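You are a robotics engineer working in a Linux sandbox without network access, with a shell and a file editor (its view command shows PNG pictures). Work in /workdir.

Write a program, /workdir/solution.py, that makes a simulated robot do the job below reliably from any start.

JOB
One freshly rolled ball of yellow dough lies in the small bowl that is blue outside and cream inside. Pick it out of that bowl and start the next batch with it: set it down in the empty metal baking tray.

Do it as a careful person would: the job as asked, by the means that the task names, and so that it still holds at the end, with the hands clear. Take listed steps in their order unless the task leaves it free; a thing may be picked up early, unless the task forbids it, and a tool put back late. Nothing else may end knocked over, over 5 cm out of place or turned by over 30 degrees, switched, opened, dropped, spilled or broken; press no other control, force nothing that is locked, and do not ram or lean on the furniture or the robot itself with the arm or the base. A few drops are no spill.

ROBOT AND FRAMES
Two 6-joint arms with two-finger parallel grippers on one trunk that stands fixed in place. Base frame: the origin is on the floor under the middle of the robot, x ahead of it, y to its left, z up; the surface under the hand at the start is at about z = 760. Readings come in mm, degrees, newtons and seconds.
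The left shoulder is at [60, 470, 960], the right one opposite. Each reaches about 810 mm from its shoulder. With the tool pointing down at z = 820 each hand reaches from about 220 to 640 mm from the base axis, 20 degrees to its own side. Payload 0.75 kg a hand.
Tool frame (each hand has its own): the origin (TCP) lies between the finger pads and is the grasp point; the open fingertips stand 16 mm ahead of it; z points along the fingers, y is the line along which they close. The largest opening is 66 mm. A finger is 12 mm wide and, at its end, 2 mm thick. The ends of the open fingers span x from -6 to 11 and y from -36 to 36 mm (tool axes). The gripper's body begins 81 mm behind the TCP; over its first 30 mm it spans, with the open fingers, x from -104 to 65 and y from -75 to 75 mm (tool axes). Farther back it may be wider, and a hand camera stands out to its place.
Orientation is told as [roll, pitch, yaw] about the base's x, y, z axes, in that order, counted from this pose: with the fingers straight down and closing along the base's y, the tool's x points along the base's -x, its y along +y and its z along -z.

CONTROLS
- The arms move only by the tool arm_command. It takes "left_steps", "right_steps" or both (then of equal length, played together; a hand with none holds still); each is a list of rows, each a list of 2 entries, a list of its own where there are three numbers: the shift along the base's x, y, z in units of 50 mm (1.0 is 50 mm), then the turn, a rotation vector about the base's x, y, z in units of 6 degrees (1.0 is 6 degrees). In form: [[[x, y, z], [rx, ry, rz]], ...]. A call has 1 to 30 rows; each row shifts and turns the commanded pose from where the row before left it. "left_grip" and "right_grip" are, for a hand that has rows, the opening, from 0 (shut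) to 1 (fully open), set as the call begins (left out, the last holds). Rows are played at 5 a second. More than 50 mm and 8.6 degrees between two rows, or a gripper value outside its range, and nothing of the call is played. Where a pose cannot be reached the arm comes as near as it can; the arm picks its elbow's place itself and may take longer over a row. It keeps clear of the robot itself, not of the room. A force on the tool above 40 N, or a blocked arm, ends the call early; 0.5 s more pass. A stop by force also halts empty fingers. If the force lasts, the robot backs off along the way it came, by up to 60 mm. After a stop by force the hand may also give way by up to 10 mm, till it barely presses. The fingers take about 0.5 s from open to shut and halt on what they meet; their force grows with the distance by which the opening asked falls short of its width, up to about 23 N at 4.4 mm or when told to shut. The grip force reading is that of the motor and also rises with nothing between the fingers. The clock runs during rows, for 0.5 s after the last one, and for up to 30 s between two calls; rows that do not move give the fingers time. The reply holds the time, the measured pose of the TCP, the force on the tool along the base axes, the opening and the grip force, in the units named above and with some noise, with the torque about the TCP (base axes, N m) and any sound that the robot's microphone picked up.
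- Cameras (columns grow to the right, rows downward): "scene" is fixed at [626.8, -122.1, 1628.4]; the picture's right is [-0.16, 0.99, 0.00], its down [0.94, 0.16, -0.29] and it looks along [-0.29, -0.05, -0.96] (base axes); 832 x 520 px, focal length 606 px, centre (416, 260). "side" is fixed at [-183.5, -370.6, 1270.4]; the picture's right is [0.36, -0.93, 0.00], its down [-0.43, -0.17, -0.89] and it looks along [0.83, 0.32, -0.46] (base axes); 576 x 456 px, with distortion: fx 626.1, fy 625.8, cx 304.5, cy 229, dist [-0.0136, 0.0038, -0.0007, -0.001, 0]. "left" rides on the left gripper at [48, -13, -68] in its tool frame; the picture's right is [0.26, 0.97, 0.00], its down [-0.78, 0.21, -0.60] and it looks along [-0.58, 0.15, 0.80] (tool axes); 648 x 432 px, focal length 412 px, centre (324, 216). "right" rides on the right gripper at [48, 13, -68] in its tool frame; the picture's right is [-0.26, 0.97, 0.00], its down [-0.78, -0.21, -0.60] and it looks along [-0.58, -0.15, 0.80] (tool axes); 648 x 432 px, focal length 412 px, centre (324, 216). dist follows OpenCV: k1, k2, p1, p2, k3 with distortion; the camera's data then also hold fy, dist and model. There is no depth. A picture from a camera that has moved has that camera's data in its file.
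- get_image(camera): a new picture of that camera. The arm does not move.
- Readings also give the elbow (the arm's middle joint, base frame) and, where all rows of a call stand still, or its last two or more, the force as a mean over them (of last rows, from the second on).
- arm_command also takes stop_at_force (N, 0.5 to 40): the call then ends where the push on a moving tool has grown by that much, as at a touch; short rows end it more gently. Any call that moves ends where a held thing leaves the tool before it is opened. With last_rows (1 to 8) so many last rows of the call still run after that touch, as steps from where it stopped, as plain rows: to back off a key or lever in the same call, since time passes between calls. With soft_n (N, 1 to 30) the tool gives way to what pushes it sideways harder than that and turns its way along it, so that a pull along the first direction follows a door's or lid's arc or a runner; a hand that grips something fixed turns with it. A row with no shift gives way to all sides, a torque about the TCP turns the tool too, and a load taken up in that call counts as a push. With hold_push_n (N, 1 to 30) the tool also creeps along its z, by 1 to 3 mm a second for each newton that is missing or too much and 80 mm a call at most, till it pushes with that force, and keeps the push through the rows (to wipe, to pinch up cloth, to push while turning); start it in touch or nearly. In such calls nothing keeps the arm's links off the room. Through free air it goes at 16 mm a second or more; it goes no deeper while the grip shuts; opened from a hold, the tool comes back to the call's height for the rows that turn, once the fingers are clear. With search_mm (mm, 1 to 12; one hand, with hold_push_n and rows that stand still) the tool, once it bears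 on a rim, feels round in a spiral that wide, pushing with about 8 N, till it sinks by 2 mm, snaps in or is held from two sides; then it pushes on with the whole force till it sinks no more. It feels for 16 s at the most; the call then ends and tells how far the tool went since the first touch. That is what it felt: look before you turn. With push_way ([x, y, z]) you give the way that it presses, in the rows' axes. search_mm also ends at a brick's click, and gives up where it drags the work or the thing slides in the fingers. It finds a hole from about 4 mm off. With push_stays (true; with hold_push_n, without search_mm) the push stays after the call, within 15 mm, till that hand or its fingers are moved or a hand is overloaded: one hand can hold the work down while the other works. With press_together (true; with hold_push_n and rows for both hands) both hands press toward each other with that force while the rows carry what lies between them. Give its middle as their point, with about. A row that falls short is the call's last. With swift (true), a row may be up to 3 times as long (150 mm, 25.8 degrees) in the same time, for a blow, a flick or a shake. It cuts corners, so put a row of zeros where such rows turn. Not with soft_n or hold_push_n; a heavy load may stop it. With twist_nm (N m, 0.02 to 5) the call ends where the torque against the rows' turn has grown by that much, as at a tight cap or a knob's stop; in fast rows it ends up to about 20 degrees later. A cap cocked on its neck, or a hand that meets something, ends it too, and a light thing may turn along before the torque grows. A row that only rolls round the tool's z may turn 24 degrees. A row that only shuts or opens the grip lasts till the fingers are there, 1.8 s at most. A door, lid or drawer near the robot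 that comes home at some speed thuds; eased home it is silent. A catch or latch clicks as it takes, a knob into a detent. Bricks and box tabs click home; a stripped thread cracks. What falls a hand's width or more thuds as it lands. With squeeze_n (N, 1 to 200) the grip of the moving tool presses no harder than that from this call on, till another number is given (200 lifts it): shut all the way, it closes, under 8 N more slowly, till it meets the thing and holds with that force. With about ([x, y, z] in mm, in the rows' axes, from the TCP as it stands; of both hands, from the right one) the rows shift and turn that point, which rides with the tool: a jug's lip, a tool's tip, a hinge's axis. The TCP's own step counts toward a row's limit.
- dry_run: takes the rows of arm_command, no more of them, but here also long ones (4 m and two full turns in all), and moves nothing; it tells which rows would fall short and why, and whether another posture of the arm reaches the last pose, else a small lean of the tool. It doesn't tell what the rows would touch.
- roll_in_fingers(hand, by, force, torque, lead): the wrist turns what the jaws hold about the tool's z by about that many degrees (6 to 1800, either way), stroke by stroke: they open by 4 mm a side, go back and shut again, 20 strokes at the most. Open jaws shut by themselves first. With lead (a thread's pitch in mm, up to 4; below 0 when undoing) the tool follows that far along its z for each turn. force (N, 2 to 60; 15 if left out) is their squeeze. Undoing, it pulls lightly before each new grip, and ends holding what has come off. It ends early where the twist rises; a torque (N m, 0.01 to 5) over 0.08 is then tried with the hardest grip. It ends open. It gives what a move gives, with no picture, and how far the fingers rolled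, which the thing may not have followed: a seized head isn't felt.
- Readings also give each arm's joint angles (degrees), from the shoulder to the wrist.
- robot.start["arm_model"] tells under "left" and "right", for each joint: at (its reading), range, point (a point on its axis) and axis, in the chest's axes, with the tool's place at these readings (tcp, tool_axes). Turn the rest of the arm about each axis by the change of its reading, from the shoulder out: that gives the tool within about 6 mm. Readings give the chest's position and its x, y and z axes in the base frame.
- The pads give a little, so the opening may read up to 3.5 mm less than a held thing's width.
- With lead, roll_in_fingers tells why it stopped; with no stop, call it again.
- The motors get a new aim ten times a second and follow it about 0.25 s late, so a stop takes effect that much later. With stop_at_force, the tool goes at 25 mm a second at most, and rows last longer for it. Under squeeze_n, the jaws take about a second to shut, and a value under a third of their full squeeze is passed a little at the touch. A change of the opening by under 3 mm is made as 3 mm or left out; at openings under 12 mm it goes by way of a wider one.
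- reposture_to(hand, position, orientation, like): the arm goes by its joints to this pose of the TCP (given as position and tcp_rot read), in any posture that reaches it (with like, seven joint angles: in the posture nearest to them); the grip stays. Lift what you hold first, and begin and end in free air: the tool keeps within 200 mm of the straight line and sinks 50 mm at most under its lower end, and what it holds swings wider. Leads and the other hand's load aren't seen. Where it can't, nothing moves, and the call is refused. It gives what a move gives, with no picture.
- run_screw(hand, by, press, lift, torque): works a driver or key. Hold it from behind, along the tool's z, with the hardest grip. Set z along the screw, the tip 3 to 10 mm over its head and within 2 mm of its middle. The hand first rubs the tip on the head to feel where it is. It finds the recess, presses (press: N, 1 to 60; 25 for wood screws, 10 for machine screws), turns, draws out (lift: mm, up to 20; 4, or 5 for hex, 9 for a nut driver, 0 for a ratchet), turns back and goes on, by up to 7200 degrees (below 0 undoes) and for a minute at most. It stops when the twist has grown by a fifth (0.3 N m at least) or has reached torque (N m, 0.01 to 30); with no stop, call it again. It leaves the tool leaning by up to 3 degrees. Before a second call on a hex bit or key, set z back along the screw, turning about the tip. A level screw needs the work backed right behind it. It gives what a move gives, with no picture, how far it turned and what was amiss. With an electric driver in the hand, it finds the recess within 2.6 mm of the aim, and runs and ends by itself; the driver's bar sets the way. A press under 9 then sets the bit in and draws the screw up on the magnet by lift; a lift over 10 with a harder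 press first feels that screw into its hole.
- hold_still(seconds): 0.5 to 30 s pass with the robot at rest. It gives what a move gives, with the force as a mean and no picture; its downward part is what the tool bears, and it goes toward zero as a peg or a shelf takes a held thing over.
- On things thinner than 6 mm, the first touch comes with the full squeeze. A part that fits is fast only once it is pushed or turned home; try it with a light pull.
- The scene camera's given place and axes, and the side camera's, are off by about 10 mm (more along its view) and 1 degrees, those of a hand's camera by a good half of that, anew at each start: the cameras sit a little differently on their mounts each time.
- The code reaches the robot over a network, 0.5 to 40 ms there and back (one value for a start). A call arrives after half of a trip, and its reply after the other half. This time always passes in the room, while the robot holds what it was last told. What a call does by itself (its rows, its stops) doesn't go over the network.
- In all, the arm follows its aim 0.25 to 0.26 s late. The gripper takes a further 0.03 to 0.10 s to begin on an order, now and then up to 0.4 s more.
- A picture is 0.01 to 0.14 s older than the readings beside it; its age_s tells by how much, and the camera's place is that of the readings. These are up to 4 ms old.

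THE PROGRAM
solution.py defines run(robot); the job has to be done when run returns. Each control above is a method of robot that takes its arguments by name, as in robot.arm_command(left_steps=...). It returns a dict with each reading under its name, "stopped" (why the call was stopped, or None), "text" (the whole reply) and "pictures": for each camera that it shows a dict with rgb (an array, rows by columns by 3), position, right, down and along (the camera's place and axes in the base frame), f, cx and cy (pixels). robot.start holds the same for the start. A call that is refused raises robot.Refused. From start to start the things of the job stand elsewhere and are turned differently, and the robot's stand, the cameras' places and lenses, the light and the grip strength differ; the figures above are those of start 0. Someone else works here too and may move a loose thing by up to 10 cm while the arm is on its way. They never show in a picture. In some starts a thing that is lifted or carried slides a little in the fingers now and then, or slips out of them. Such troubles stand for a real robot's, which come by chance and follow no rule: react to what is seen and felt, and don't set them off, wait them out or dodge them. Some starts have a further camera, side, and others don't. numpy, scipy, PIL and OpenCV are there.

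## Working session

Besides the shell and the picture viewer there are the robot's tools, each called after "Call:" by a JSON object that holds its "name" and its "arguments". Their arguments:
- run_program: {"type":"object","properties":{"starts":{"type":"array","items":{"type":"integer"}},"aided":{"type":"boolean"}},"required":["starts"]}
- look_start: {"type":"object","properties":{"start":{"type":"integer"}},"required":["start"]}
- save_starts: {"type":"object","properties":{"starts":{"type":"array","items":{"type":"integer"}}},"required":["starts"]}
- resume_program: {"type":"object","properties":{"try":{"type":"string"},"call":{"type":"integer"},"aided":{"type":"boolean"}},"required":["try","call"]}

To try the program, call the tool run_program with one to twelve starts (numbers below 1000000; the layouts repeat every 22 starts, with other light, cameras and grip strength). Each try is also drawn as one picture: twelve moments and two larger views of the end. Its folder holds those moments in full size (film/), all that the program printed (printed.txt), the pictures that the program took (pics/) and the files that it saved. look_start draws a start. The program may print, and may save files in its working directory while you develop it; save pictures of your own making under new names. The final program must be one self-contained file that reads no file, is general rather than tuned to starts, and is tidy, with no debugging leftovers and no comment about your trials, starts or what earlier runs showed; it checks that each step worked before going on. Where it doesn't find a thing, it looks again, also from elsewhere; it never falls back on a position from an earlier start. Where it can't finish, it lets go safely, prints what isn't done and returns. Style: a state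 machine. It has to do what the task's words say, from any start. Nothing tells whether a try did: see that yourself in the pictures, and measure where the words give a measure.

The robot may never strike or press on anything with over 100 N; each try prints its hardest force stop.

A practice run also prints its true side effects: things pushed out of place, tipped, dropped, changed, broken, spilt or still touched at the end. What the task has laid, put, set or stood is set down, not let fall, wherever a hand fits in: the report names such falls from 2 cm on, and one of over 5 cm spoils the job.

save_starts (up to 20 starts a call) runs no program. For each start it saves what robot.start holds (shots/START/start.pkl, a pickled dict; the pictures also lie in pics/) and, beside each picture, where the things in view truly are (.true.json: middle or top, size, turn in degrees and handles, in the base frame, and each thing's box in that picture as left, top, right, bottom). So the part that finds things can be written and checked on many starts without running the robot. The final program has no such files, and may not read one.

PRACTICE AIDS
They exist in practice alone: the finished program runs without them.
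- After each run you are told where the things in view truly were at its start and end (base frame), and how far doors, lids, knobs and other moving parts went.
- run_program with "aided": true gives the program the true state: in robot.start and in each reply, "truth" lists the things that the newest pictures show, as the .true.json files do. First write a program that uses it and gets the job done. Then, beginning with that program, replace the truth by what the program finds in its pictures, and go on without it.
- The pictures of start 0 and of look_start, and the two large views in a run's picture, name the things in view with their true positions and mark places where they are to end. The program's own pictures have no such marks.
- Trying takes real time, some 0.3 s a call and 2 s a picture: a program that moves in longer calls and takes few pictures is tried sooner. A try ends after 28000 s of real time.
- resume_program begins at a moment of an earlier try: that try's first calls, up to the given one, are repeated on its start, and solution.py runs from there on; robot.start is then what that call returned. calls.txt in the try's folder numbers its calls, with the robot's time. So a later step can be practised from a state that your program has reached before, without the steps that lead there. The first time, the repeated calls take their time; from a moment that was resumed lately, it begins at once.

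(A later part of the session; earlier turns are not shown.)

View /tmp/a.png

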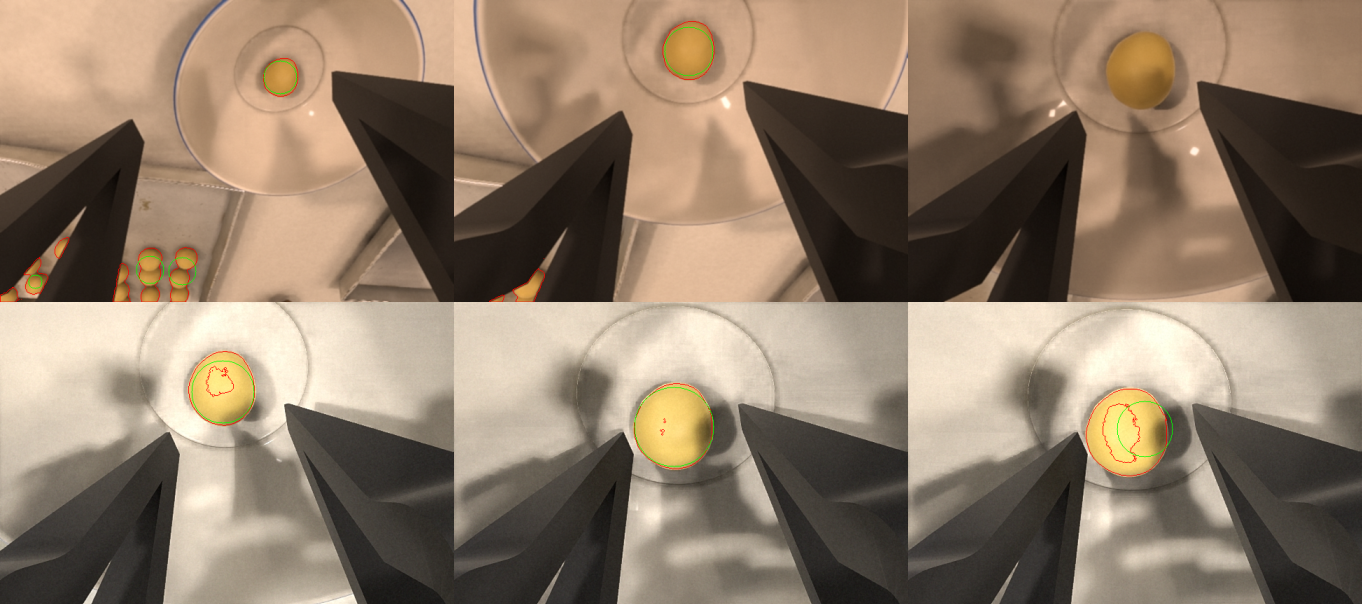

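```bash
cd /workdir && cat dev/core.py
```

```text
"""Take the dough ball out of the blue bowl and set it down in the empty baking tray.

The fixed camera finds the bowl, the ball and the tray; the hand's camera guides the fingers
onto the ball. The dough yields to about a newton, so it is gripped by width, not by force.
Where no hand reaches both bowl and tray, the ball rests on the counter while the hands change.
"""
from collections import Counter
from dataclasses import dataclass

import cv2
import numpy as np
from scipy.optimize import least_squares
from scipy.spatial.transform import Rotation

# Lengths are in mm and angles in degrees, in the base frame unless told otherwise.
COUNTER_Z = 760.0
BALL_RADIUS, BALL_RISE = 13.1, 10.0    # the rise is its middle's height over what it lies on
BOWL_RADIUS, BOWL_RIM_Z, BOWL_FLOOR_Z = 74.0, COUNTER_Z + 67, COUNTER_Z + 8
TRAY_HALF, TRAY_RIM_Z, TRAY_FLOOR_Z = 142.0, COUNTER_Z + 27, COUNTER_Z + 3
MAP_X, MAP_Y, MAP_STEP = (180.0, 960.0), (-720.0, 660.0), 2.0

TIP_Z = 16.0                           # the fingertips, along the tool's z
GRASP = np.array([4.0, 0.0, 9.5])      # the ball's middle between the pads, in the tool frame
FULL_GAP, APPROACH_GAP = 66.0, 40.0
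PINCH = 3.5                            # how much narrower than the ball the fingers close
HOLDING_FORCE = 0.14                   # the least mean grip force (N) of fingers that press on dough
SLIDING_FORCE = 5.0                    # the upward force (N) that the joints' friction shows on the way down
SLACK, DRIFT = 9.0, 2.5                # the rise of the command that unloads that friction; the hand's drift inward
WALL_MARGINS = 72.0, 56.0, 42.0        # between the ball's new place and the tray's walls, the best first
BOWL_LEAN, OPEN_LEAN = 6.0, 22.0       # the fingers' lean that is planned with, in the bowl and elsewhere
OVER_BOWL_Z, OVER_TRAY_Z, TRAVEL_Z = BOWL_RIM_Z + 50, TRAY_RIM_Z + 42, BOWL_RIM_Z + 85

UP = np.array([0.0, 0.0, 1.0])
FINGERS_DOWN = np.diag([-1.0, 1.0, -1.0])
STILL = [[0, 0, 0], [0, 0, 0]]


def unit(v):
    return v / np.linalg.norm(v, axis=-1, keepdims=True)


def turn(axis, degrees):
    return Rotation.from_rotvec(np.radians(degrees) * unit(np.array(axis, float))).as_matrix()


def at_height(point, z):
    return np.array([point[0], point[1], z], float)


def flat_distance(a, b):
    return np.linalg.norm(np.asarray(a)[..., :2] - np.asarray(b)[..., :2], axis=-1)


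def azimuth(v):
    return np.degrees(np.arctan2(v[1], v[0]))


def square(size):
    return np.ones((size, size), np.uint8)


# ---------------------------------------------------------------- pictures

class View:
    """A white-balanced picture with its pinhole camera and colour masks."""

    def __init__(self, picture):
        self.position = np.array(picture["position"], float)
        self.axes = np.array([picture[k] for k in ("right", "down", "along")], float)
        self.focal = float(picture["f"])
        self.centre = np.array([picture["cx"], picture["cy"]], float) - 0.5
        rgb = picture["rgb"].astype(np.float32)
        if picture.get("dist") is not None:
            lens = np.array([[self.focal, 0, self.centre[0]], [0, self.focal, self.centre[1]], [0, 0, 1]])
            rgb = cv2.undistort(rgb, lens, np.array(picture["dist"], float))
        self.rgb = self.balanced(cv2.GaussianBlur(rgb, (0, 0), 0.7))
        hue, saturation, self.value = cv2.split(cv2.cvtColor(self.rgb, cv2.COLOR_RGB2HSV))
        self.yellow = (hue > 37) & (hue < 54) & (saturation > 0.30) & (self.value > 0.2)
        self.blue = (hue > 195) & (hue < 245) & (saturation > 0.12) & (self.value > 0.3) & (self.value < 0.85)
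        self.dark = (self.value < 0.4) & (saturation < 0.3)

    @staticmethod
    def balanced(rgb):
        """Scale the colours so that the bright, pale surfaces become a neutral 0.9."""
        top = rgb.max(axis=2)
        pale = (top - rgb.min(axis=2) < 0.3 * top) & (top > 0.7 * np.percentile(top, 97)) & (top < 252)
        white = np.median(rgb[pale], axis=0) if pale.sum() > 500 else np.full(3, 200.0)
        return (rgb * (0.9 / np.maximum(white, 60.0))).astype(np.float32)

    def project(self, points):
        seen = (np.asarray(points, float) - self.position) @ self.axes.T
        return self.centre + self.focal * seen[..., :2] / np.maximum(seen[..., 2:], 1e-3)

    def rays(self, pixels):
        flat = (np.asarray(pixels, float) - self.centre) / self.focal
        return unit(np.concatenate([flat, np.ones_like(flat[..., :1])], axis=-1) @ self.axes)

    def sample(self, image, points):
        """The image's values at the points' pixels; zero outside the picture."""
        pixels = np.clip(self.project(points), -9, 9999).astype(np.float32)
        return cv2.remap(image.astype(np.float32), pixels, None, cv2.INTER_LINEAR)


class Map:
    """A view redrawn on the level plane at height z; rows follow x and columns y."""

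    def __init__(self, view, z):
        x, y = np.meshgrid(np.arange(*MAP_X, MAP_STEP), np.arange(*MAP_Y, MAP_STEP), indexing="ij")
        self.points = np.dstack([x, y, np.full_like(x, z)])
        self.yellow = view.sample(view.yellow, self.points)
        self.blue = view.sample(view.blue, self.points)
        robot = cv2.morphologyEx(view.dark.astype(np.uint8), cv2.MORPH_OPEN, square(7))
        clear = view.sample(1 - robot, self.points) > 0.99
        self.seen = cv2.erode(clear.astype(np.uint8), square(5)).astype(np.float32)
        shade = np.log(view.sample(view.rgb[..., 0], self.points) + 0.1)
        self.slope_x = cv2.Sobel(shade, cv2.CV_32F, 0, 1, scale=1 / 8)
        self.slope_y = cv2.Sobel(shade, cv2.CV_32F, 1, 0, scale=1 / 8)

    def edges(self, angle, full):
        """How clearly (0 to 1) each cell lies on an edge whose normal has this angle (radians)."""
        c, s = np.float32(np.cos(angle)), np.float32(np.sin(angle))
        across = np.abs(c * self.slope_x + s * self.slope_y)
        along = np.abs(c * self.slope_y - s * self.slope_x)
        return np.clip((across - 2 * along) / full, 0, 1) * self.seen

    def room(self):
        """Each cell's distance from the nearest edge, dough or unseen place."""
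        bare = (np.hypot(self.slope_x, self.slope_y) < 0.05) & (self.seen > 0) & (self.yellow == 0)
        bare[0] = False
        return cv2.distanceTransform(bare.astype(np.uint8), cv2.DIST_L2, 5) * MAP_STEP


def shifted(image, rows, columns):
    """At each cell, the value of the cell so many rows and columns further on."""
    return cv2.warpAffine(image, np.float32([[1, 0, -columns], [0, 1, -rows]]), image.shape[::-1])


def find_bowl(view):
    """The middle of the round rim that is blue outside and pale inside, or None."""
    plan = Map(view, BOWL_RIM_Z)
    radius = BOWL_RADIUS / MAP_STEP
    near_blue = cv2.dilate(plan.blue, square(5))
    angles = np.linspace(0, 2 * np.pi, 48, endpoint=False)
    ring, blue = 0, 0
    for angle in angles:
        step = radius * np.cos(angle), radius * np.sin(angle)
        ring = ring + shifted(cv2.dilate(plan.edges(angle, 0.03), square(2)), *step) / len(angles)
        blue = blue + shifted(near_blue, *step) / len(angles)
    inside = (int(1.2 * radius),) * 2
    pale = (cv2.blur(plan.blue, inside) < 0.03) & (cv2.blur(plan.yellow, inside) < 0.15)
    score = (ring + np.minimum(blue, 0.25)) * pale
    best = np.unravel_index(score.argmax(), score.shape)
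    return plan.points[best] if score[best] > 0.72 else None


@dataclass
class Tray:
    middle: np.ndarray
    axes: np.ndarray
    support: float

    def local(self, points):
        return (np.asarray(points)[..., :2] - self.middle) @ self.axes

    def margin(self, points):
        """How far the points lie inside the nearest wall; below zero outside."""
        beyond = np.abs(self.local(points)) - TRAY_HALF
        return np.maximum(-beyond.max(axis=-1), 0) - np.linalg.norm(np.maximum(beyond, 0), axis=-1)

    def nearest(self, point, margin):
        """The place nearest to the point that keeps this margin to the walls."""
        return self.middle + self.axes @ np.clip(self.local(point), margin - TRAY_HALF, TRAY_HALF - margin)


def find_tray(view, near=None):
    """The square rim with no more than one ball of dough in it, or None.

    With near, only the surroundings of that place count, and more of the rim may be hidden.
    """
    plan = Map(view, TRAY_RIM_Z)
    half = int(round(TRAY_HALF / MAP_STEP))
    size = int(np.hypot(*plan.seen.shape))
    allowed = np.ones_like(plan.seen) if near is None else np.float32(flat_distance(plan.points, near) < 140)
    best = None
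    for yaw in np.radians(np.arange(0, 90, 2.0)):
        axes = np.array([[np.cos(yaw), -np.sin(yaw)], [np.sin(yaw), np.cos(yaw)]])
        to_plan = np.c_[axes.T, np.array(plan.seen.shape[::-1]) / 2 - axes.T @ [size / 2, size / 2]]

        def upright(image):
            return cv2.warpAffine(image, to_plan, (size, size), flags=cv2.INTER_LINEAR | cv2.WARP_INVERSE_MAP)

        def both_walls(image, rows, columns):
            wall = cv2.blur(image, (2 * rows or 1, 2 * columns or 1))
            return shifted(wall, rows, columns) + shifted(wall, -rows, -columns)

        seen = upright(plan.seen)
        visible = (both_walls(seen, half, 0) + both_walls(seen, 0, half)) / 4
        ends = both_walls(cv2.dilate(upright(plan.edges(yaw, 0.06)), np.ones((3, 1))), half, 0)
        sides = both_walls(cv2.dilate(upright(plan.edges(yaw + np.pi / 2, 0.06)), np.ones((1, 3))), 0, half)
        found = (ends + sides) / 4
        dough = cv2.boxFilter(upright(plan.yellow), -1, (2 * half, 2 * half), normalize=False) * MAP_STEP ** 2
        score = (found - 0.5 * (visible - found)) * (dough < 1200) * (np.minimum(ends, sides) > 0.4) * upright(allowed)
        row, column = np.unravel_index(score.argmax(), score.shape)
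        if best is None or score[row, column] > best.support:
            middle = (to_plan @ [column, row, 1])[::-1] * MAP_STEP + [MAP_X[0], MAP_Y[0]]
            best = Tray(middle, axes, float(score[row, column]))
    return best if best.support > (0.4 if near is None else 0.3) else None


@dataclass
class Ball:
    """A ball's oval outline, seen from origin along ray."""
    origin: np.ndarray
    ray: np.ndarray
    long_axis: np.ndarray
    size: float     # the mean radius, as an angle (radians)
    oval: float     # the long axis over the short one

    def centre(self):
        return self.origin + self.ray * BALL_RADIUS / np.sin(self.size)

    def at_height(self, z):
        return self.origin + self.ray * (z - self.origin[2]) / min(self.ray[2], -1e-3)

    def width(self, direction, place):
        """The extent along this direction, given the ball's place."""
        share = (unit(direction - (direction @ self.ray) * self.ray) @ self.long_axis) ** 2
        diameter = 2 * np.linalg.norm(place - self.origin) * np.sin(self.size)
        return diameter * np.sqrt(share * self.oval + (1 - share) / self.oval)

    def level_axis(self):
        """The level direction in which the ball is longest."""
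        return self.long_axis - self.ray * self.long_axis[2] / self.ray[2]


def fit_ball(view, pixels):
    """Fit an ellipse to these edge pixels; None if they show too little of one."""
    rays = view.rays(pixels)
    middle = unit(rays.mean(axis=0))
    across = unit(view.axes[0] - (view.axes[0] @ middle) * middle)
    plane = np.array([across, np.cross(middle, across)])
    flat = rays @ plane.T / (rays @ middle)[:, None]
    scale = np.linalg.norm(flat, axis=1).mean()
    noise = 0.02 + 0.5 / (view.focal * scale)

    def misfit(shape):
        a, b = shape[3:]
        rounded = (flat / scale - shape[:2]) @ [[1 - a, -b], [-b, 1 + a]] / np.sqrt(1 - a * a - b * b)
        return np.r_[(np.linalg.norm(rounded, axis=1) - shape[2]) / noise, shape[3:] / 0.05]

    fit = least_squares(misfit, [0, 0, 1, 0, 0], loss="soft_l1", bounds=([-2, -2, 0, -0.6, -0.6], [2, 2, 3, 0.6, 0.6]))
    offsets = (flat / scale - fit.x[:2])[np.abs(fit.fun[:-2]) < 2.5]
    stretch, angle = np.hypot(*fit.x[3:]), np.arctan2(fit.x[4], fit.x[3]) / 2
    if len(np.unique(azimuth(offsets.T) // 20)) < 9 or stretch > 0.45:
        return None
    return Ball(view.position, unit(middle + scale * fit.x[:2] @ plane), [np.cos(angle), np.sin(angle)] @ plane,
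                np.arctan(scale * fit.x[2]), (1 + stretch) / (1 - stretch))


def find_balls(view, least_radius):
    """The round yellow things in a picture; edges against the robot or the frame are left out."""
    black = ((view.value < 0.33) & ~view.yellow).astype(np.uint8)
    hidden = cv2.dilate(cv2.erode(black, square(5)), square(11))
    hidden[:2] = hidden[-2:] = hidden[:, :2] = hidden[:, -2:] = 1
    yellow = cv2.morphologyEx(view.yellow.astype(np.uint8), cv2.MORPH_CLOSE, square(3))
    depth = cv2.distanceTransform(yellow, cv2.DIST_L2, cv2.DIST_MASK_PRECISE)
    labels = cv2.connectedComponents(yellow)[1]
    balls = []
    for label in np.unique(labels[depth >= least_radius]):
        blob = labels == label
        # Keep what a disc of half the blob's radius reaches: the dough's glow on a finger is thinner.
        radius = depth[blob].max() / 2
        outside = np.uint8(~blob | (depth <= radius))
        body = blob & (cv2.distanceTransform(outside, cv2.DIST_L2, cv2.DIST_MASK_PRECISE) <= radius + 1)
        contour = max(cv2.findContours(np.uint8(body), cv2.RETR_EXTERNAL, cv2.CHAIN_APPROX_NONE)[0], key=len)[:, 0]
        pixels = contour[hidden[contour[:, 1], contour[:, 0]] == 0]
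        if len(pixels) >= 12:
            balls.append(fit_ball(view, pixels))
    return [ball for ball in balls if ball]


def finger_outline(gap):
    """Points on the fingertips' outline (tool frame), each with a second one further along it."""
    pairs = []
    for side in (-1, 1):
        y = side * (gap / 2 - 0.8)
        near, far = np.array([9.4, y, TIP_Z]), np.array([0.0, y, TIP_Z])
        back = near + [0, side * 1.6, 0]
        for start, end in ((back + 16 * np.array([0.21, side * 0.40, -1]), back), (near, far),
                           (far, far + 20 * np.array([-0.35, side * 0.09, -1]))):
            for part in np.linspace(0.1, 0.9, 8):
                point = start + part * (end - start)
                pairs.append([point, point - side * unit(end - start)])
    return np.array(pairs)


def locate_camera(view, gap):
    """A hand camera's true place and axes in the tool frame, from its view of the fingertips, or None."""
    outline = finger_outline(gap)
    shade = np.clip(view.value, 0.15, 0.65)

    def traced(points):
        pixels = view.project(points)
        return pixels[..., 0, :], unit(pixels[..., 1, :] - pixels[..., 0, :])[..., ::-1] * [1, -1]

    def contrast(pixels, normals, width):
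        smooth = cv2.GaussianBlur(shade, (0, 0), width / 2)
        outside, inside = (cv2.remap(smooth, np.float32(pixels + step * normals), None, cv2.INTER_LINEAR,
                                     borderMode=cv2.BORDER_REPLICATE) for step in (width, -width))
        return outside - inside
< truncated lines 312-457 >
...nge(-5, 7)])
        radius = view.sample(cv2.distanceTransform(yellow, cv2.DIST_L2, 5), between).max()
        return 2 * radius / view.focal * np.linalg.norm(GRASP - self.camera[0])

    def holds_ball(self):
        return any(self.dough_between_pads() > BALL_RADIUS for _ in range(2))


# ---------------------------------------------------------------- the job

class Job:
    """A state machine: each state is a method that returns the next state, or None at the end."""

    MOST_VISITS = 10

    def __init__(self, robot):
        self.robot = robot
        self.hands = [Hand(robot, side) for side in ("right", "left")]
        self.hand = None
        self.overview = self.bowl = self.tray = self.ball = self.spot = None
        self.other_dough = []
        self.outline = None
        self.lowest = -np.inf
        self.holding = self.laid = False
        self.trouble = ""

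    def run(self):
        visits = Counter()
        state = self.survey
        while state:
            visits[state] += 1
            if visits[state] > self.MOST_VISITS:
                state = self.failed(f"the step '{state.__name__}' did not work in {self.MOST_VISITS} tries")
            try:
                state = state()
            except self.robot.Refused as refusal:
                state = None if state == self.give_up else self.failed(f"the robot refused a move ({refusal})")

    def failed(self, trouble):
        self.trouble = trouble
        return self.give_up

    # ---- knowledge of the scene

    def picture(self, camera):
        return View(self.robot.get_image(camera=camera)["pictures"][camera])

    def viewpoints(self):
        """Ever more distant ways to see the counter: the fixed cameras, then the hands' from several places."""
        for _ in range(2):
            self.overview = self.picture("scene")
            yield self.overview
        if "side" in self.robot.start["pictures"]:
            yield self.picture("side")
        for hand in self.hands:
            for x, y in ((300, 0.7), (330, 0.25), (230, 0.3), (420, 0.55)):
                place = np.array([x, y * hand.shoulder[1], 1060.0])
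                hand.move(place, turn([0, 1, 0], 12) @ FINGERS_DOWN)
                yield self.picture(hand.side)
            hand.park()

    def in_bowl(self, point):
        return self.bowl is not None and flat_distance(point, self.bowl) < BOWL_RADIUS - 8

    def floor_under(self, point):
        if self.in_bowl(point):
            return BOWL_FLOOR_Z
        return TRAY_FLOOR_Z if self.tray.margin(point) > 0 else COUNTER_Z

    def our_ball(self, view):
        """The ball in the bowl or, once that is known, a lone ball near its last place; else None."""
        balls = find_balls(view, 3.5)
        places = [ball.at_height(TRAY_FLOOR_Z + BALL_RISE) for ball in balls]
        mine = [place for ball, place in zip(balls, places)
                if 0.7 < np.linalg.norm(place - ball.origin) * ball.size / BALL_RADIUS < 1.4
                and sum(flat_distance(place, other) < 62 for other in places + self.other_dough) == 1
                and (self.in_bowl(place) or self.ball is not None and flat_distance(place, self.ball) < 400)]
        if not mine:
            return None
        ball = min(mine, key=lambda place: flat_distance(place, self.bowl if self.ball is None else self.ball))
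        if self.ball is None:
            self.other_dough = [place for place in places if place is not ball]
        return ball

    def above_ball(self):
        return at_height(self.ball, OVER_BOWL_Z if self.in_bowl(self.ball) else OVER_TRAY_Z)

    def picks_with_ease(self, hand):
        return hand.reaches(self.above_ball(), BOWL_LEAN if self.in_bowl(self.ball) else OPEN_LEAN)

    def best_hand(self):
        """A hand that can take the ball all the way to the tray, else the one that is nearest to it."""
        by_ease = sorted(self.hands, key=lambda hand: hand.stretch(self.above_ball(), 0.0))
        all_the_way = [hand for hand in by_ease if self.picks_with_ease(hand) and self.tray_spot(hand) is not None]
        return (all_the_way or by_ease)[0]

    def grasp_lean(self, hand):
        """The most that the fingers may lean; in the bowl, no more than it takes to reach the ball."""
        if not self.in_bowl(self.ball):
            return 30.0
        return next((lean for lean in np.arange(BOWL_LEAN, 30) if hand.reaches(self.above_ball(), lean)), 30.0)

    def wall_margin(self):
        """The widest margin to the tray's walls that leaves a place within some hand's reach."""
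        def reached(margin):
            return any(hand.reaches(at_height(self.tray.nearest(hand.shoulder, margin), OVER_TRAY_Z), OPEN_LEAN)
                       for hand in self.hands)

        return next(filter(reached, WALL_MARGINS), WALL_MARGINS[-1])

    def tray_spot(self, hand):
        """A place well inside the tray, the nearer its middle the better, or None if out of the hand's reach."""
        nearest = self.tray.nearest(hand.shoulder, self.wall_margin())
        for part in np.linspace(0, 1, 6):
            spot = at_height(self.tray.middle + part * (nearest - self.tray.middle), OVER_TRAY_Z)
            if hand.stretch(spot, 8.0) < 0.9:
                break
        return spot if hand.reaches(spot, OPEN_LEAN) else None

    def counter_spot(self):
        """The barest place on the counter that both hands reach, or None."""
        counter = Map(self.overview, COUNTER_Z)
        points = counter.points + UP * (OVER_TRAY_Z - COUNTER_Z)
        room = np.minimum(counter.room(), -self.tray.margin(points))
        if self.bowl is not None:
            room = np.minimum(room, flat_distance(points, self.bowl) - BOWL_RADIUS - 15)
        stretch = np.maximum(*(hand.stretch(points, 10.0) for hand in self.hands))
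        score = np.minimum(room, 90) - 500 * np.maximum(stretch - 0.87, 0)
        score[(stretch > 0.96) | (room < 35) | (points[..., 0] < 270)] = -np.inf
        best = np.unravel_index(score.argmax(), score.shape)
        return points[best] if np.isfinite(score[best]) else None

    def closing_line(self):
        """The way to close: along a nearby wall, else along a dented ball's length; None if it is free."""
        if self.bowl is not None and 12 < flat_distance(self.ball, self.bowl) < BOWL_RADIUS + 55:
            return np.cross(self.ball - self.bowl, UP)
        if abs(self.tray.margin(self.ball)) < 50:
            return self.tray.axes[:, np.abs(self.tray.local(self.ball)).argmin()]
        return self.outline.level_axis() if self.outline.oval > 1.17 else None

    def sight_ball(self, within):
        """Update the ball's place from the hand's camera, by its size and by the surface that it lies on."""
        ball = self.hand.ball_near(self.ball, within)
        if ball is None:
            return False
        by_size, by_floor = ball.centre(), ball.at_height(self.floor_under(self.ball) + BALL_RISE)
        place = (by_size + by_floor) / 2 if np.linalg.norm(by_floor - by_size) < 25 else by_size
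        if self.in_bowl(self.ball):
            self.bowl = self.bowl + at_height(place - self.ball, 0)
        self.ball, self.outline = place, ball
        return True

    def lower_to_floor(self):
        """Step down till the surface holds the hand back; False if that is not felt where it should be."""
        hand = self.hand
        touch = self.floor_under(hand.position) + TIP_Z
        if not hand.move(at_height(hand.position, touch + 16), pace=10.0):
            return False
        free_forces = [max(hand.lift_force, SLIDING_FORCE)]
        for _ in range(16):
            height = hand.position[2]
            if not hand.nudge(-2.5):
                return False
            if height - hand.position[2] > 1.5:
                free_forces.append(hand.lift_force)
            elif hand.lift_force > np.median(free_forces) + 1.6:
                return hand.position[2] < touch + 18
        return False

    def let_go(self):
        """Take the weight off the fingertips and open them just enough."""
        self.hand.nudge(SLACK + 3)
        self.hand.command([STILL] * 2, self.hand.gap + 9)
        self.holding = False
        self.ball = self.hand.to_base(GRASP)

    # ---- states

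    def survey(self):
        """With both hands withdrawn, find the bowl, the tray and the ball."""
        for hand in self.hands:
            hand.park()
        bowl = tray = ball = None
        for view in self.viewpoints():
            bowl = find_bowl(view) if bowl is None else bowl
            self.bowl = self.bowl if bowl is None else bowl
            tray = tray or find_tray(view)
            ball = self.our_ball(view) if ball is None else ball
            if tray and ball is not None:
                self.tray, self.ball = tray, ball
                return self.plan
        return self.failed("the empty tray was not found" if ball is not None else "the dough ball was not found")

    def plan(self):
        """Finish if the ball lies in the tray; else choose the hand that takes it next."""
        for hand in self.hands:
            hand.park()
        if self.laid and self.tray.margin(self.ball) > 0:
            print("Done: the dough ball lies in the empty baking tray.")
            return None
        self.laid = False
        self.hand = self.best_hand()
        if self.hand.stretch(self.above_ball(), 30.0) > 0.98:
            return self.failed("the dough ball is out of reach")
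        if all(self.tray_spot(hand) is None for hand in self.hands):
            return self.failed("the tray is out of reach")
        return self.approach

    def approach(self):
        """Bring the open hand over the ball and find it with the hand's camera."""
        hand, expected = self.hand, self.ball
        rotation = hand.attitude(at_height(self.ball, TRAVEL_Z), 30.0)
        over = at_height(self.ball + rotation[:, 0] * 35, TRAVEL_Z)
        if not (hand.rise(OVER_BOWL_Z) and hand.move(over, rotation, gap=FULL_GAP)):
            return self.survey
        if not self.sight_ball(within=90.0) or not hand.calibrated or flat_distance(self.ball, expected) > 65:
            return self.survey
        self.lowest = -np.inf
        return self.descend if self.picks_with_ease(hand) or hand is self.best_hand() else self.plan

    def descend(self):
        """Go down in stages, looking after each, till the fingertips stand just over the ball."""
        hand = self.hand
        rotation = hand.attitude(self.above_ball(), self.grasp_lean(hand), self.closing_line())
        for height, within in ((70.0, 35.0), (24.0, 25.0)):
            place = self.ball - rotation @ GRASP + UP * height
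            if not (hand.move(place, rotation, pace=18.0, gap=APPROACH_GAP, rest=2) and self.sight_ball(within)):
                return self.survey
        return self.straddle

    def straddle(self):
        """Steer by the hand's camera till the ball lies between the pads, with the fingertips off the surface."""
        hand = self.hand
        free_force = max(hand.lift_force, SLIDING_FORCE + 0.5)
        for _ in range(12):
            off = hand.to_tool(self.ball + DRIFT * unit(at_height(self.ball - hand.shoulder, 0))) - GRASP
            miss = max(abs(off[0]) / 3.0, abs(off[1]) / 4.0)
            depth = min(off[2], hand.position[2] - self.lowest)
            touching = hand.lift_force > free_force + 2
            if miss < 1.0 and -2.0 < depth < (3.5 if touching else 1.3):
                return self.grasp
            if touching:
                self.lowest = hand.position[2] + 2
            if touching or depth <= -2.0:
                break
            # A sideways step lets the soft joints sink, so it is only taken with room below.
            step = [0, 0, depth - 0.5] if miss < 0.7 and depth < 9 else [off[0], off[1], depth - 6.0]
            if not (hand.move(hand.to_base(step), pace=8.0, rest=3) and self.sight_ball(within=20.0)):
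                return self.survey
        return self.descend

    def grasp(self):
        """Close to a little under the ball's width, or further till it is felt; lift, and see that it came along."""
        hand = self.hand
        gap = self.outline.width(hand.rotation[:, 1], self.ball) - PINCH
        hand.nudge(SLACK)
        for _ in range(3):
            if hand.pinch(gap):
                break
            gap = min(hand.gap, gap + 0.5) - 2
        self.holding = True
        height = self.above_ball()[2]
        if not hand.rise(height, pace=25.0):
            hand.rise(height, pace=25.0)
        return self.carry if hand.holds_ball() else self.lost

    def carry(self):
        """Look where the tray is now, and carry the ball over it or over a bare place for the other hand."""
        hand = self.hand
        self.tray = find_tray(self.picture("scene"), self.tray.middle) or self.tray
        self.spot = self.tray_spot(hand)
        if self.spot is None:
            self.spot = self.counter_spot()
        if self.spot is None:
            return self.failed("there is no bare place where the other hand could take the ball over")
        path = np.linspace(hand.position, self.spot, 20)
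        near_bowl = self.bowl is not None and flat_distance(path, self.bowl).min() < 2 * BOWL_RADIUS
        over = at_height(self.spot, OVER_BOWL_Z if near_bowl else OVER_TRAY_Z + 8)
        rotation = hand.attitude(over, OPEN_LEAN)
        arrived = (hand.rise(over[2] - 8, pace=25.0) and hand.move(over, rotation, pace=28.0)
                   and hand.move(self.spot - UP * 8, rotation, pace=15.0))
        if not hand.holds_ball():
            return self.lost
        return self.check_spot if arrived else self.carry

    def check_spot(self):
        """Make sure that the tray is still under the ball, or still well away from the place on the counter."""
        was_inside = self.tray.margin(self.spot) > 0
        self.tray = find_tray(self.picture("scene"), self.tray.middle) or self.tray
        margin = self.tray.margin(self.hand.position)
        in_place = margin > 0.7 * self.wall_margin() if was_inside else margin < -30
        return self.set_down if in_place else self.carry

    def set_down(self):
        """Lower the ball till it touches, open, and leave straight up."""
        if not self.lower_to_floor():
            return self.carry if self.hand.holds_ball() else self.lost
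        self.let_go()
        self.laid = True
        return self.survey

    def lost(self):
        """The ball is not in the fingers: look for it again, around the hand's place."""
        self.holding = False
        self.ball = self.hand.position
        return self.survey

    def give_up(self):
        """Put down what is held, withdraw, and tell what is left undone."""
        print(f"Not done: the dough ball has not been set down in the tray; {self.trouble}.")
        if self.holding:
            self.lower_to_floor()
            self.let_go()
        for hand in self.hands:
            hand.park()


def run(robot):
    Job(robot).run()
```

```bash
cd /workdir && cat dev/tail.py && cat dev/maskview.py && cat dev/truth.py && cat dev/stats.py && ls runs | head -200 | tr '\n' ' '
```

```text
# ======== development logging ========
np.set_printoptions(precision=1, suppress=True, linewidth=200)
import builtins
LOG = []; STATES = []
def print(*a):
    line = ' '.join(map(str, a)); LOG.append(line)
    if line.startswith('['): STATES.append({'survey': 'S', 'plan': 'P', 'approach': 'A', 'descend': 'D', 'straddle': 'st', 'grasp': 'G', 'carry': 'C', 'check_spot': 'k', 'set_down': 'set'}.get(line[1:line.index(']')], line[:8]))
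    elif 'MOVED' in line or 'STOP' in line or 'one' in line[:8]: STATES.append('<' + ' '.join(line.split())[:130] + '>')
class Spy:
    def __init__(self, robot):
        self.r = robot; self.start = robot.start; self.Refused = robot.Refused; self.t = 0; self.n = 0; self.job = None
        self.truth = {}; self.note(robot.start); self.last = None
    def note(self, rep):
        T = rep.get('truth') or []
        for t in T:
            if t['name'] in ('small bowl', 'spare baking tray') and 'centre' in t:
                old = self.truth.get(t['name'])
                if old is not None and np.linalg.norm(np.array(old) - t['centre']) > 3: print('      !! MOVED', t['name'], old, '->', t['centre'], t['yaw'])
                self.truth[t['name']] = t['centre']
        B = [t for t in T if t['name'] == 'dough ball']
        if 'others' not in self.truth and B:
            self.truth['others'] = self.truth['small bowl']
        if B:
            o = self.truth['others']
            B = [t for t in B if not (t['centre'][0] > o[0] + 190 and t['centre'][1] < o[1] + 20 and t['centre'][2] < 776)]
        self.ball = B[0] if B else None
    def tb(self):
        b = self.ball
        if not b: return 'T none'
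        K = np.array(b['corners']) if 'corners' in b else np.zeros((4, 3))
        return 'T %s top+%.0f ext %s' % (np.array(b['centre']), b.get('top_z', 0) - b['centre'][2], np.ptp(K, axis=0)[:2])
    def arm_command(self, **k):
        rep = self.r.arm_command(**k); self.n += 1; self.t = rep['t']
        s = 'left' if 'left_steps' in k else 'right'
        print('    #%d %.1f %s %s rot %s F %s gap %.1f f %.1f%s' % (self.n, rep['t'], s[0], np.array(rep[s + '_position']), np.array(rep[s + '_tcp_rot']), np.array(rep.get(s + '_mean force') or rep[s + '_contact_force']), rep[s + '_finger_gap'], rep[s + '_grip_force'], ' STOP ' + str(rep['stopped'])[16:] if rep['stopped'] else ''))
        for line in rep['text'].split('\n'):
            if line.split(':')[0] not in self.start and 'mean force' not in line and 'joints allow' not in line and 'stops so far' not in line and 'stopped in' not in line: print('       text:', line[:200])
        return rep
    def get_image(self, camera):
        rep = self.r.get_image(camera=camera); self.n += 1; self.note(rep)
        return rep
def run(robot):
    spy = Spy(robot); job = Job(spy)
    def wrap(name):
        f = getattr(Job, name)
        def g(self):
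            print('[%s] t=%.1f #%d' % (name, spy.t, spy.n))
            r = f(self)
            if name == 'survey': print('   bowl', self.bowl, 'ball', self.ball, 'tray', self.tray and (self.tray.middle, round(self.tray.support, 2)), spy.tb())
            if name in ('carry', 'check_spot'): print('   spot', self.spot, 'tray', self.tray.middle, round(self.tray.support, 2), spy.truth.get('spare baking tray'))
            return r
        g.__name__ = name; setattr(Job, name, g)
    for n in 'survey plan approach descend straddle grasp carry check_spot set_down lost give_up'.split():
        if hasattr(Job, n): wrap(n)
    sb = Job.sight_ball
    def sight_ball(self, within):
        ok = sb(self, within); h = self.hand; b = self.outline
        print('      see#%d' % spy.n, ok and 'tool %s size %s w %.1f oval %.2f axis %.0f base %s' % (h.to_tool(self.ball), h.to_tool(b.centre())[2:], b.width(h.rotation[:, 1], self.ball), b.oval, azimuth(b.level_axis()) % 180, self.ball), spy.tb())
        return ok
    Job.sight_ball = sight_ball
    hb = Hand.holds_ball
    def holds_ball(self):
        ok = hb(self); print('      holds#%d' % spy.n, ok, spy.tb()); return ok
    Hand.holds_ball = holds_ball
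    db = Hand.dough_between_pads
    def dough_between_pads(self):
        d = db(self); print('      dough %.1f' % d); return d
    Hand.dough_between_pads = dough_between_pads
    pi = Hand.pinch
    def pinch(self, gap):
        ok = pi(self, gap); print('      pinch %.1f -> %.1f' % (gap, self.gap), ok); STATES.append('p%d' % ok); return ok
    Hand.pinch = pinch
    try: job.run()
    finally:
        open('log.txt', 'w').write('\n'.join(LOG) + '\n'); builtins.print(' '.join(STATES))
import sys,cv2,json,numpy as np
sys.path.insert(0,'/workdir/dev')
from core import *
ims=[]
for f in sys.argv[1:]:
    J=json.load(open(f[:-3]+'json')); J['rgb']=cv2.imread(f)[...,::-1]
    v=View(J); im=cv2.imread(f)
    c=cv2.findContours(v.yellow.astype(np.uint8),cv2.RETR_LIST,cv2.CHAIN_APPROX_NONE)[0]
    cv2.drawContours(im,c,-1,(0,0,255),1)
    for b in find_balls(v,10):
        p=v.project(b.centre()); cv2.circle(im,(int(p[0]),int(p[1])),int(b.size*v.focal),(0,255,0),1)
    ims.append(cv2.resize(im,None,fx=.7,fy=.7,interpolation=cv2.INTER_AREA))
while len(ims)%3: ims.append(0*ims[0])
cv2.imwrite('/tmp/a.png',np.vstack([np.hstack(ims[i:i+3]) for i in range(0,len(ims),3)]))
import json,pickle,glob
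def load(s):
    d=pickle.load(open(f'/workdir/shots/{s}/start.pkl','rb'))
    T={}
    for f in glob.glob(f'/workdir/shots/{s}/pics/*.true.json'):
        for t in json.load(open(f))['things']:
            if 'centre' in t: T.setdefault(t['name'],{})[tuple(t['centre'])]=t
            else: T.setdefault('goal',{})[tuple(t['top'])]=t
    return d,{k:list(v.values()) for k,v in T.items()}
if __name__=='__main__':
  for s in range(40):
    d,T=load(s)
    b=T['small bowl'][0]; tr=T.get('spare baking tray',[None])[0]
    ball=min(T['dough ball'],key=lambda t:(t['centre'][0]-b['centre'][0])**2+(t['centre'][1]-b['centre'][1])**2)
    print(s,len(d['pictures']),'bowl',b['centre'],b['size'],'ball',ball['centre'],ball['top_z'],'tray',tr and (tr['centre'],tr['size'],tr['yaw']),'L',d['left_position'],'R',d['right_position'],d['pictures']['scene']['position'], [k for k in T if k not in('dough ball','small bowl','spare baking tray','goal')])
import sys,glob,re,numpy as np
np.set_printoptions(precision=2,suppress=True,linewidth=200)
F=[];D=[];Z=[];MF=[];SUP=[];TOUCH=[]
for d in sorted(sum([glob.glob(a) for a in sys.argv[1:]],[])):
    try: L=open(d+'/log.txt').read().split('\n')
    except: continue
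    fs=[];mf=0;last=None
    for l in L:
        m=re.match(r'\s+#\d+ \S+ (\w) \[(.*?)\].*F \[(.*?)\] gap (\S+) f (\S+)',l)
        if m: fs.append(float(m[5])); mf=max(mf,np.linalg.norm(np.array(m[3].split(),float)))
        m=re.match(r'\s+see#\d+ tool \[(.*?)\]',l)
        if m: last=np.array(m[1].split(),float)
        if l.startswith('      pinch'): F.append(np.mean(fs[-8:])); Z.append(last)
        if l.startswith('      dough'): D.append(float(l.split()[1]))
        m=re.search(r'tray \(array\(.*?\), (\S+)\)',l)
        if m: SUP.append(float(m[1]))
    MF.append(mf)
print('force',np.sort(F)); print('dough',np.sort(D)); print('z',np.sort(np.array(Z)[:,2])); print('maxF',np.array(MF).round()); print('support',np.sort(SUP)[:10])
003_start0 004_start4 004_start6 005_start0 005_start3 005_start6 006_start14 006_start2 007_start3 008_start1 008_start2 008_start5 008_start6 008_start7 008_start9 009_start1 009_start5 009_start6 009_start9 010_start10 010_start11 010_start12 010_start13 010_start15 010_start16 010_start17 010_start18 010_start19 010_start20 010_start21 010_start8 011_start15 012_start15 013_start12 014_start15 015_start10 015_start15 016_start22 016_start23 016_start24 016_start25 016_start26 016_start27 016_start28 016_start29 017_start24 018_start15 018_start24 018_start25 019_start30 019_start31 019_start32 019_start33 019_start34 019_start35 019_start36 019_start37 019_start38 019_start39 019_start40 019_start41 020_start1002 020_start123457 020_start2347 020_start300021 020_start450456 020_start50004 020_start600100 020_start64 020_start70013 020_start777777 020_start888801 020_start999983 021_start44 021_start45 021_start46 021_start47 021_start48 021_start49 021_start50 021_start51 021_start52 021_start53 021_start54 021_start55 022_start226368 022_start359289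 022_start368501 022_start42025 022_start517134 022_start671556 022_start74985 022_start764416 022_start898304 022_start935910 022_start940305 
```

```bash
cd /workdir && sed -n 305,470p dev/core.py
```

```text
    def contrast(pixels, normals, width):
        smooth = cv2.GaussianBlur(shade, (0, 0), width / 2)
        outside, inside = (cv2.remap(smooth, np.float32(pixels + step * normals), None, cv2.INTER_LINEAR,
                                     borderMode=cv2.BORDER_REPLICATE) for step in (width, -width))
        return outside - inside

    def as_seen(error):
        return (outline - view.position - error[:3]) @ Rotation.from_rotvec(error[3:]).as_matrix() + view.position

    steps = np.arange(-19.5, 20, 1.5)
    shifts = np.stack(np.meshgrid(steps, steps, steps), axis=-1).reshape(-1, 3)
    error = np.r_[shifts[contrast(*traced(outline - shifts[:, None, None]), 6.0).mean(axis=1).argmax()], 0, 0, 0]
    for reach in (8.0, 4.0):
        pixels, normals = traced(as_seen(error))
        probes = pixels + np.arange(-reach, reach, 0.25)[:, None, None] * normals
        edges = probes[contrast(probes, normals, 1.5).argmax(axis=0), np.arange(len(pixels))]

        def misfit(guess):
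            return np.r_[((traced(as_seen(guess))[0] - edges) * normals).sum(axis=1), guess[3:] / np.radians(0.3)]

        fit = least_squares(misfit, error, loss="cauchy", x_scale=[1] * 3 + [0.01] * 3)
        error = fit.x
    if (np.abs(fit.fun) < 1.5).mean() < 0.8:
        return None
    return view.position + error[:3], view.axes @ Rotation.from_rotvec(error[3:]).as_matrix().T


# ---------------------------------------------------------------- hands

class Hand:
    """One arm with its gripper and camera."""

    def __init__(self, robot, side):
        self.robot, self.side = robot, side
        start = robot.start
        self.read(start)
        model = start["arm_model"][side]
        shoulder, elbow, wrist = (np.array(model["point"][i]) for i in (1, 3, 5))
        self.shoulder = np.array(start["chest position"]) + shoulder @ np.array(start["chest axes"])
        self.arm_length = np.linalg.norm(elbow - shoulder) + np.linalg.norm(wrist - elbow)
        self.hand_length = np.linalg.norm(np.array(model["tcp"]) - wrist)
        self.rest = self.shoulder * [1, 0.9, 1] + [210, 0, 40]
        stated = View(start["pictures"][side])
        self.camera = self.to_tool(stated.position), stated.axes @ self.rotation
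        self.calibrated = False

    def read(self, reply):
        def reading(name):
            return reply.get(f"{self.side}_{name}")

        self.position = np.array(reading("position"), float)
        self.rotation = Rotation.from_euler("xyz", reading("tcp_rot"), degrees=True).as_matrix() @ FINGERS_DOWN
        self.gap, self.grip_force = reading("finger_gap"), reading("grip_force")
        self.lift_force = (reading("mean force") or reading("contact_force"))[2]

    def to_tool(self, point):
        return (np.asarray(point) - self.position) @ self.rotation

    def to_base(self, point):
        return self.position + self.rotation @ point

    def stretch(self, points, lean):
        """The share of the arm's length that it takes to bring the TCP there with the fingers leaning out."""
        out = flat_distance(points, self.shoulder) - self.hand_length * np.sin(np.radians(lean))
        up = np.asarray(points)[..., 2] - self.shoulder[2] + self.hand_length * np.cos(np.radians(lean))
        return np.hypot(out, up) / self.arm_length

    def reaches(self, points, lean):
        return self.stretch(points, lean) < 0.955

    def attitude(self, point, most_lean, closing=None):
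        """Fingers down, leaning out just enough to keep the elbow well bent.

        They close along the given direction or else across the arm, which is where its joints err least.
        """
        out = point - self.shoulder
        yaw = azimuth(out) + (0 if closing is None else (azimuth(closing) - azimuth(out)) % 180 - 90)
        leans = np.linspace(0, most_lean, 16)
        lean = leans[min((self.stretch(point, leans) > 0.925).sum(), len(leans) - 1)]
        return turn(np.cross(out, UP), lean) @ turn(UP, yaw) @ FINGERS_DOWN

    def command(self, rows, gap=None):
        """Play the rows; returns why they were stopped, or None."""
        grip = {} if gap is None else {f"{self.side}_grip": min(round(gap) / FULL_GAP, 1.0)}
        reply = self.robot.arm_command(**{f"{self.side}_steps": rows}, **grip)
        self.read(reply)
        return reply["stopped"]

    def move(self, position, rotation=None, pace=35.0, gap=None, rest=0):
        """Go straight to the pose by up to pace mm a row and rest for so many rows; False if stopped."""
        shift = position - self.position
        spin = Rotation.from_matrix(np.eye(3) if rotation is None else rotation @ self.rotation.T).as_rotvec(True)
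        count = int(np.ceil(1.35 * max(np.linalg.norm(shift) / pace, np.linalg.norm(spin) / 7.0, 0.1)))
        shares = np.sqrt(np.sin(np.pi * (np.arange(count) + 0.5) / count))
        rows = [[(shift * share / 50).tolist(), (spin * share / 6).tolist()] for share in shares / shares.sum()]
        rows += [STILL] * rest
        return not any(self.command(rows[first:first + 30], gap) for first in range(0, len(rows), 30))

    def rise(self, z, pace=35.0):
        """Go straight up till the readings show this height; False if stopped."""
        for _ in range(3):
            if self.position[2] < z - 6 and not self.move(at_height(self.position, z + 8), pace=pace):
                return False
        return True

    def nudge(self, up):
        """Shift the command up or down and let the arm come to rest; False if stopped."""
        return not self.command([[[0, 0, up / 50], [0, 0, 0]], STILL, STILL])

    def pinch(self, gap):
        """Close to this opening from a wider one and stay where the fingers stop; whether they then press."""
        self.command([STILL], gap + 8)
        self.command([STILL], gap)
        self.command([STILL], self.gap if abs(self.gap - round(gap)) > 1 else None)
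        forces = []
        for _ in range(8):
            self.command([STILL])
            forces.append(self.grip_force)
        return np.mean(forces) > HOLDING_FORCE

    def park(self):
        """Withdraw to the hand's own side, clear of the work and of the fixed camera's view of it."""
        if np.linalg.norm(self.position - self.rest) > 40:
            self.rise(OVER_BOWL_Z)
            self.move(self.rest, FINGERS_DOWN, pace=45.0, gap=FULL_GAP)

    def look(self):
        """A picture of the hand's camera, placed by the fingertips that it shows."""
        reply = self.robot.get_image(camera=self.side)
        view = View(reply["pictures"][self.side])
        view.position, view.axes = self.camera
        if not self.calibrated and self.gap > 0.9 * FULL_GAP:
            camera = locate_camera(view, self.gap)
            self.camera, self.calibrated = camera or self.camera, camera is not None
        view.position, view.axes = self.to_base(self.camera[0]), self.camera[1] @ self.rotation.T
        return view

    def ball_near(self, place, within):
        """The ball that the hand's camera sees nearest to this place, or None."""
        def distance(ball):
            return np.linalg.norm(ball.centre() - place)

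        near = [ball for ball in find_balls(self.look(), 10) if distance(ball) < within]
        return min(near, key=distance, default=None)

    def dough_between_pads(self):
        """The diameter of the largest disc of dough that the hand's camera shows around the pads' middle."""
        view = self.look()
        yellow = cv2.morphologyEx(view.yellow.astype(np.uint8), cv2.MORPH_CLOSE, square(9))
        between = np.array([[self.to_base(GRASP + [x, y, z]) for x in range(-6, 7) for y in (-2, 0, 2)]
                            for z in range(-5, 7)])
        radius = view.sample(cv2.distanceTransform(yellow, cv2.DIST_L2, 5), between).max()
        return 2 * radius / view.focal * np.linalg.norm(GRASP - self.camera[0])

    def holds_ball(self):
        return any(self.dough_between_pads() > BALL_RADIUS for _ in range(2))


# ---------------------------------------------------------------- the job

class Job:
    """A state machine: each state is a method that returns the next state, or None at the end."""

    MOST_VISITS = 10
```

```bash
cd /workdir && ls runs/022_start359289/pics | head -50; python dev/maskview.py runs/022_start359289/pics/00[0-9]_right.png runs/022_start359289/pics/010_right.png runs/022_start368501/pics/01[025]_right.png
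```

```text
000_left.json
000_left.png
000_right.json
000_right.png
000_scene.json
000_scene.png
000_side.json
000_side.png
003_scene.json
003_scene.png
006_right.json
006_right.png
008_right.json
008_right.png
010_right.json
010_right.png
015_scene.json
015_scene.png
017_right.json
017_right.png
020_right.json
020_right.png
022_right.json
022_right.png
027_scene.json
027_scene.png
029_right.json
029_right.png
032_right.json
032_right.png
034_right.json
034_right.png
039_scene.json
039_scene.png
042_right.json
042_right.png
044_right.json
044_right.png
046_right.json
046_right.png
051_scene.json
051_scene.png
053_right.json
053_right.png
056_right.json
056_right.png
058_right.json
058_right.png
063_scene.json
063_scene.png
```

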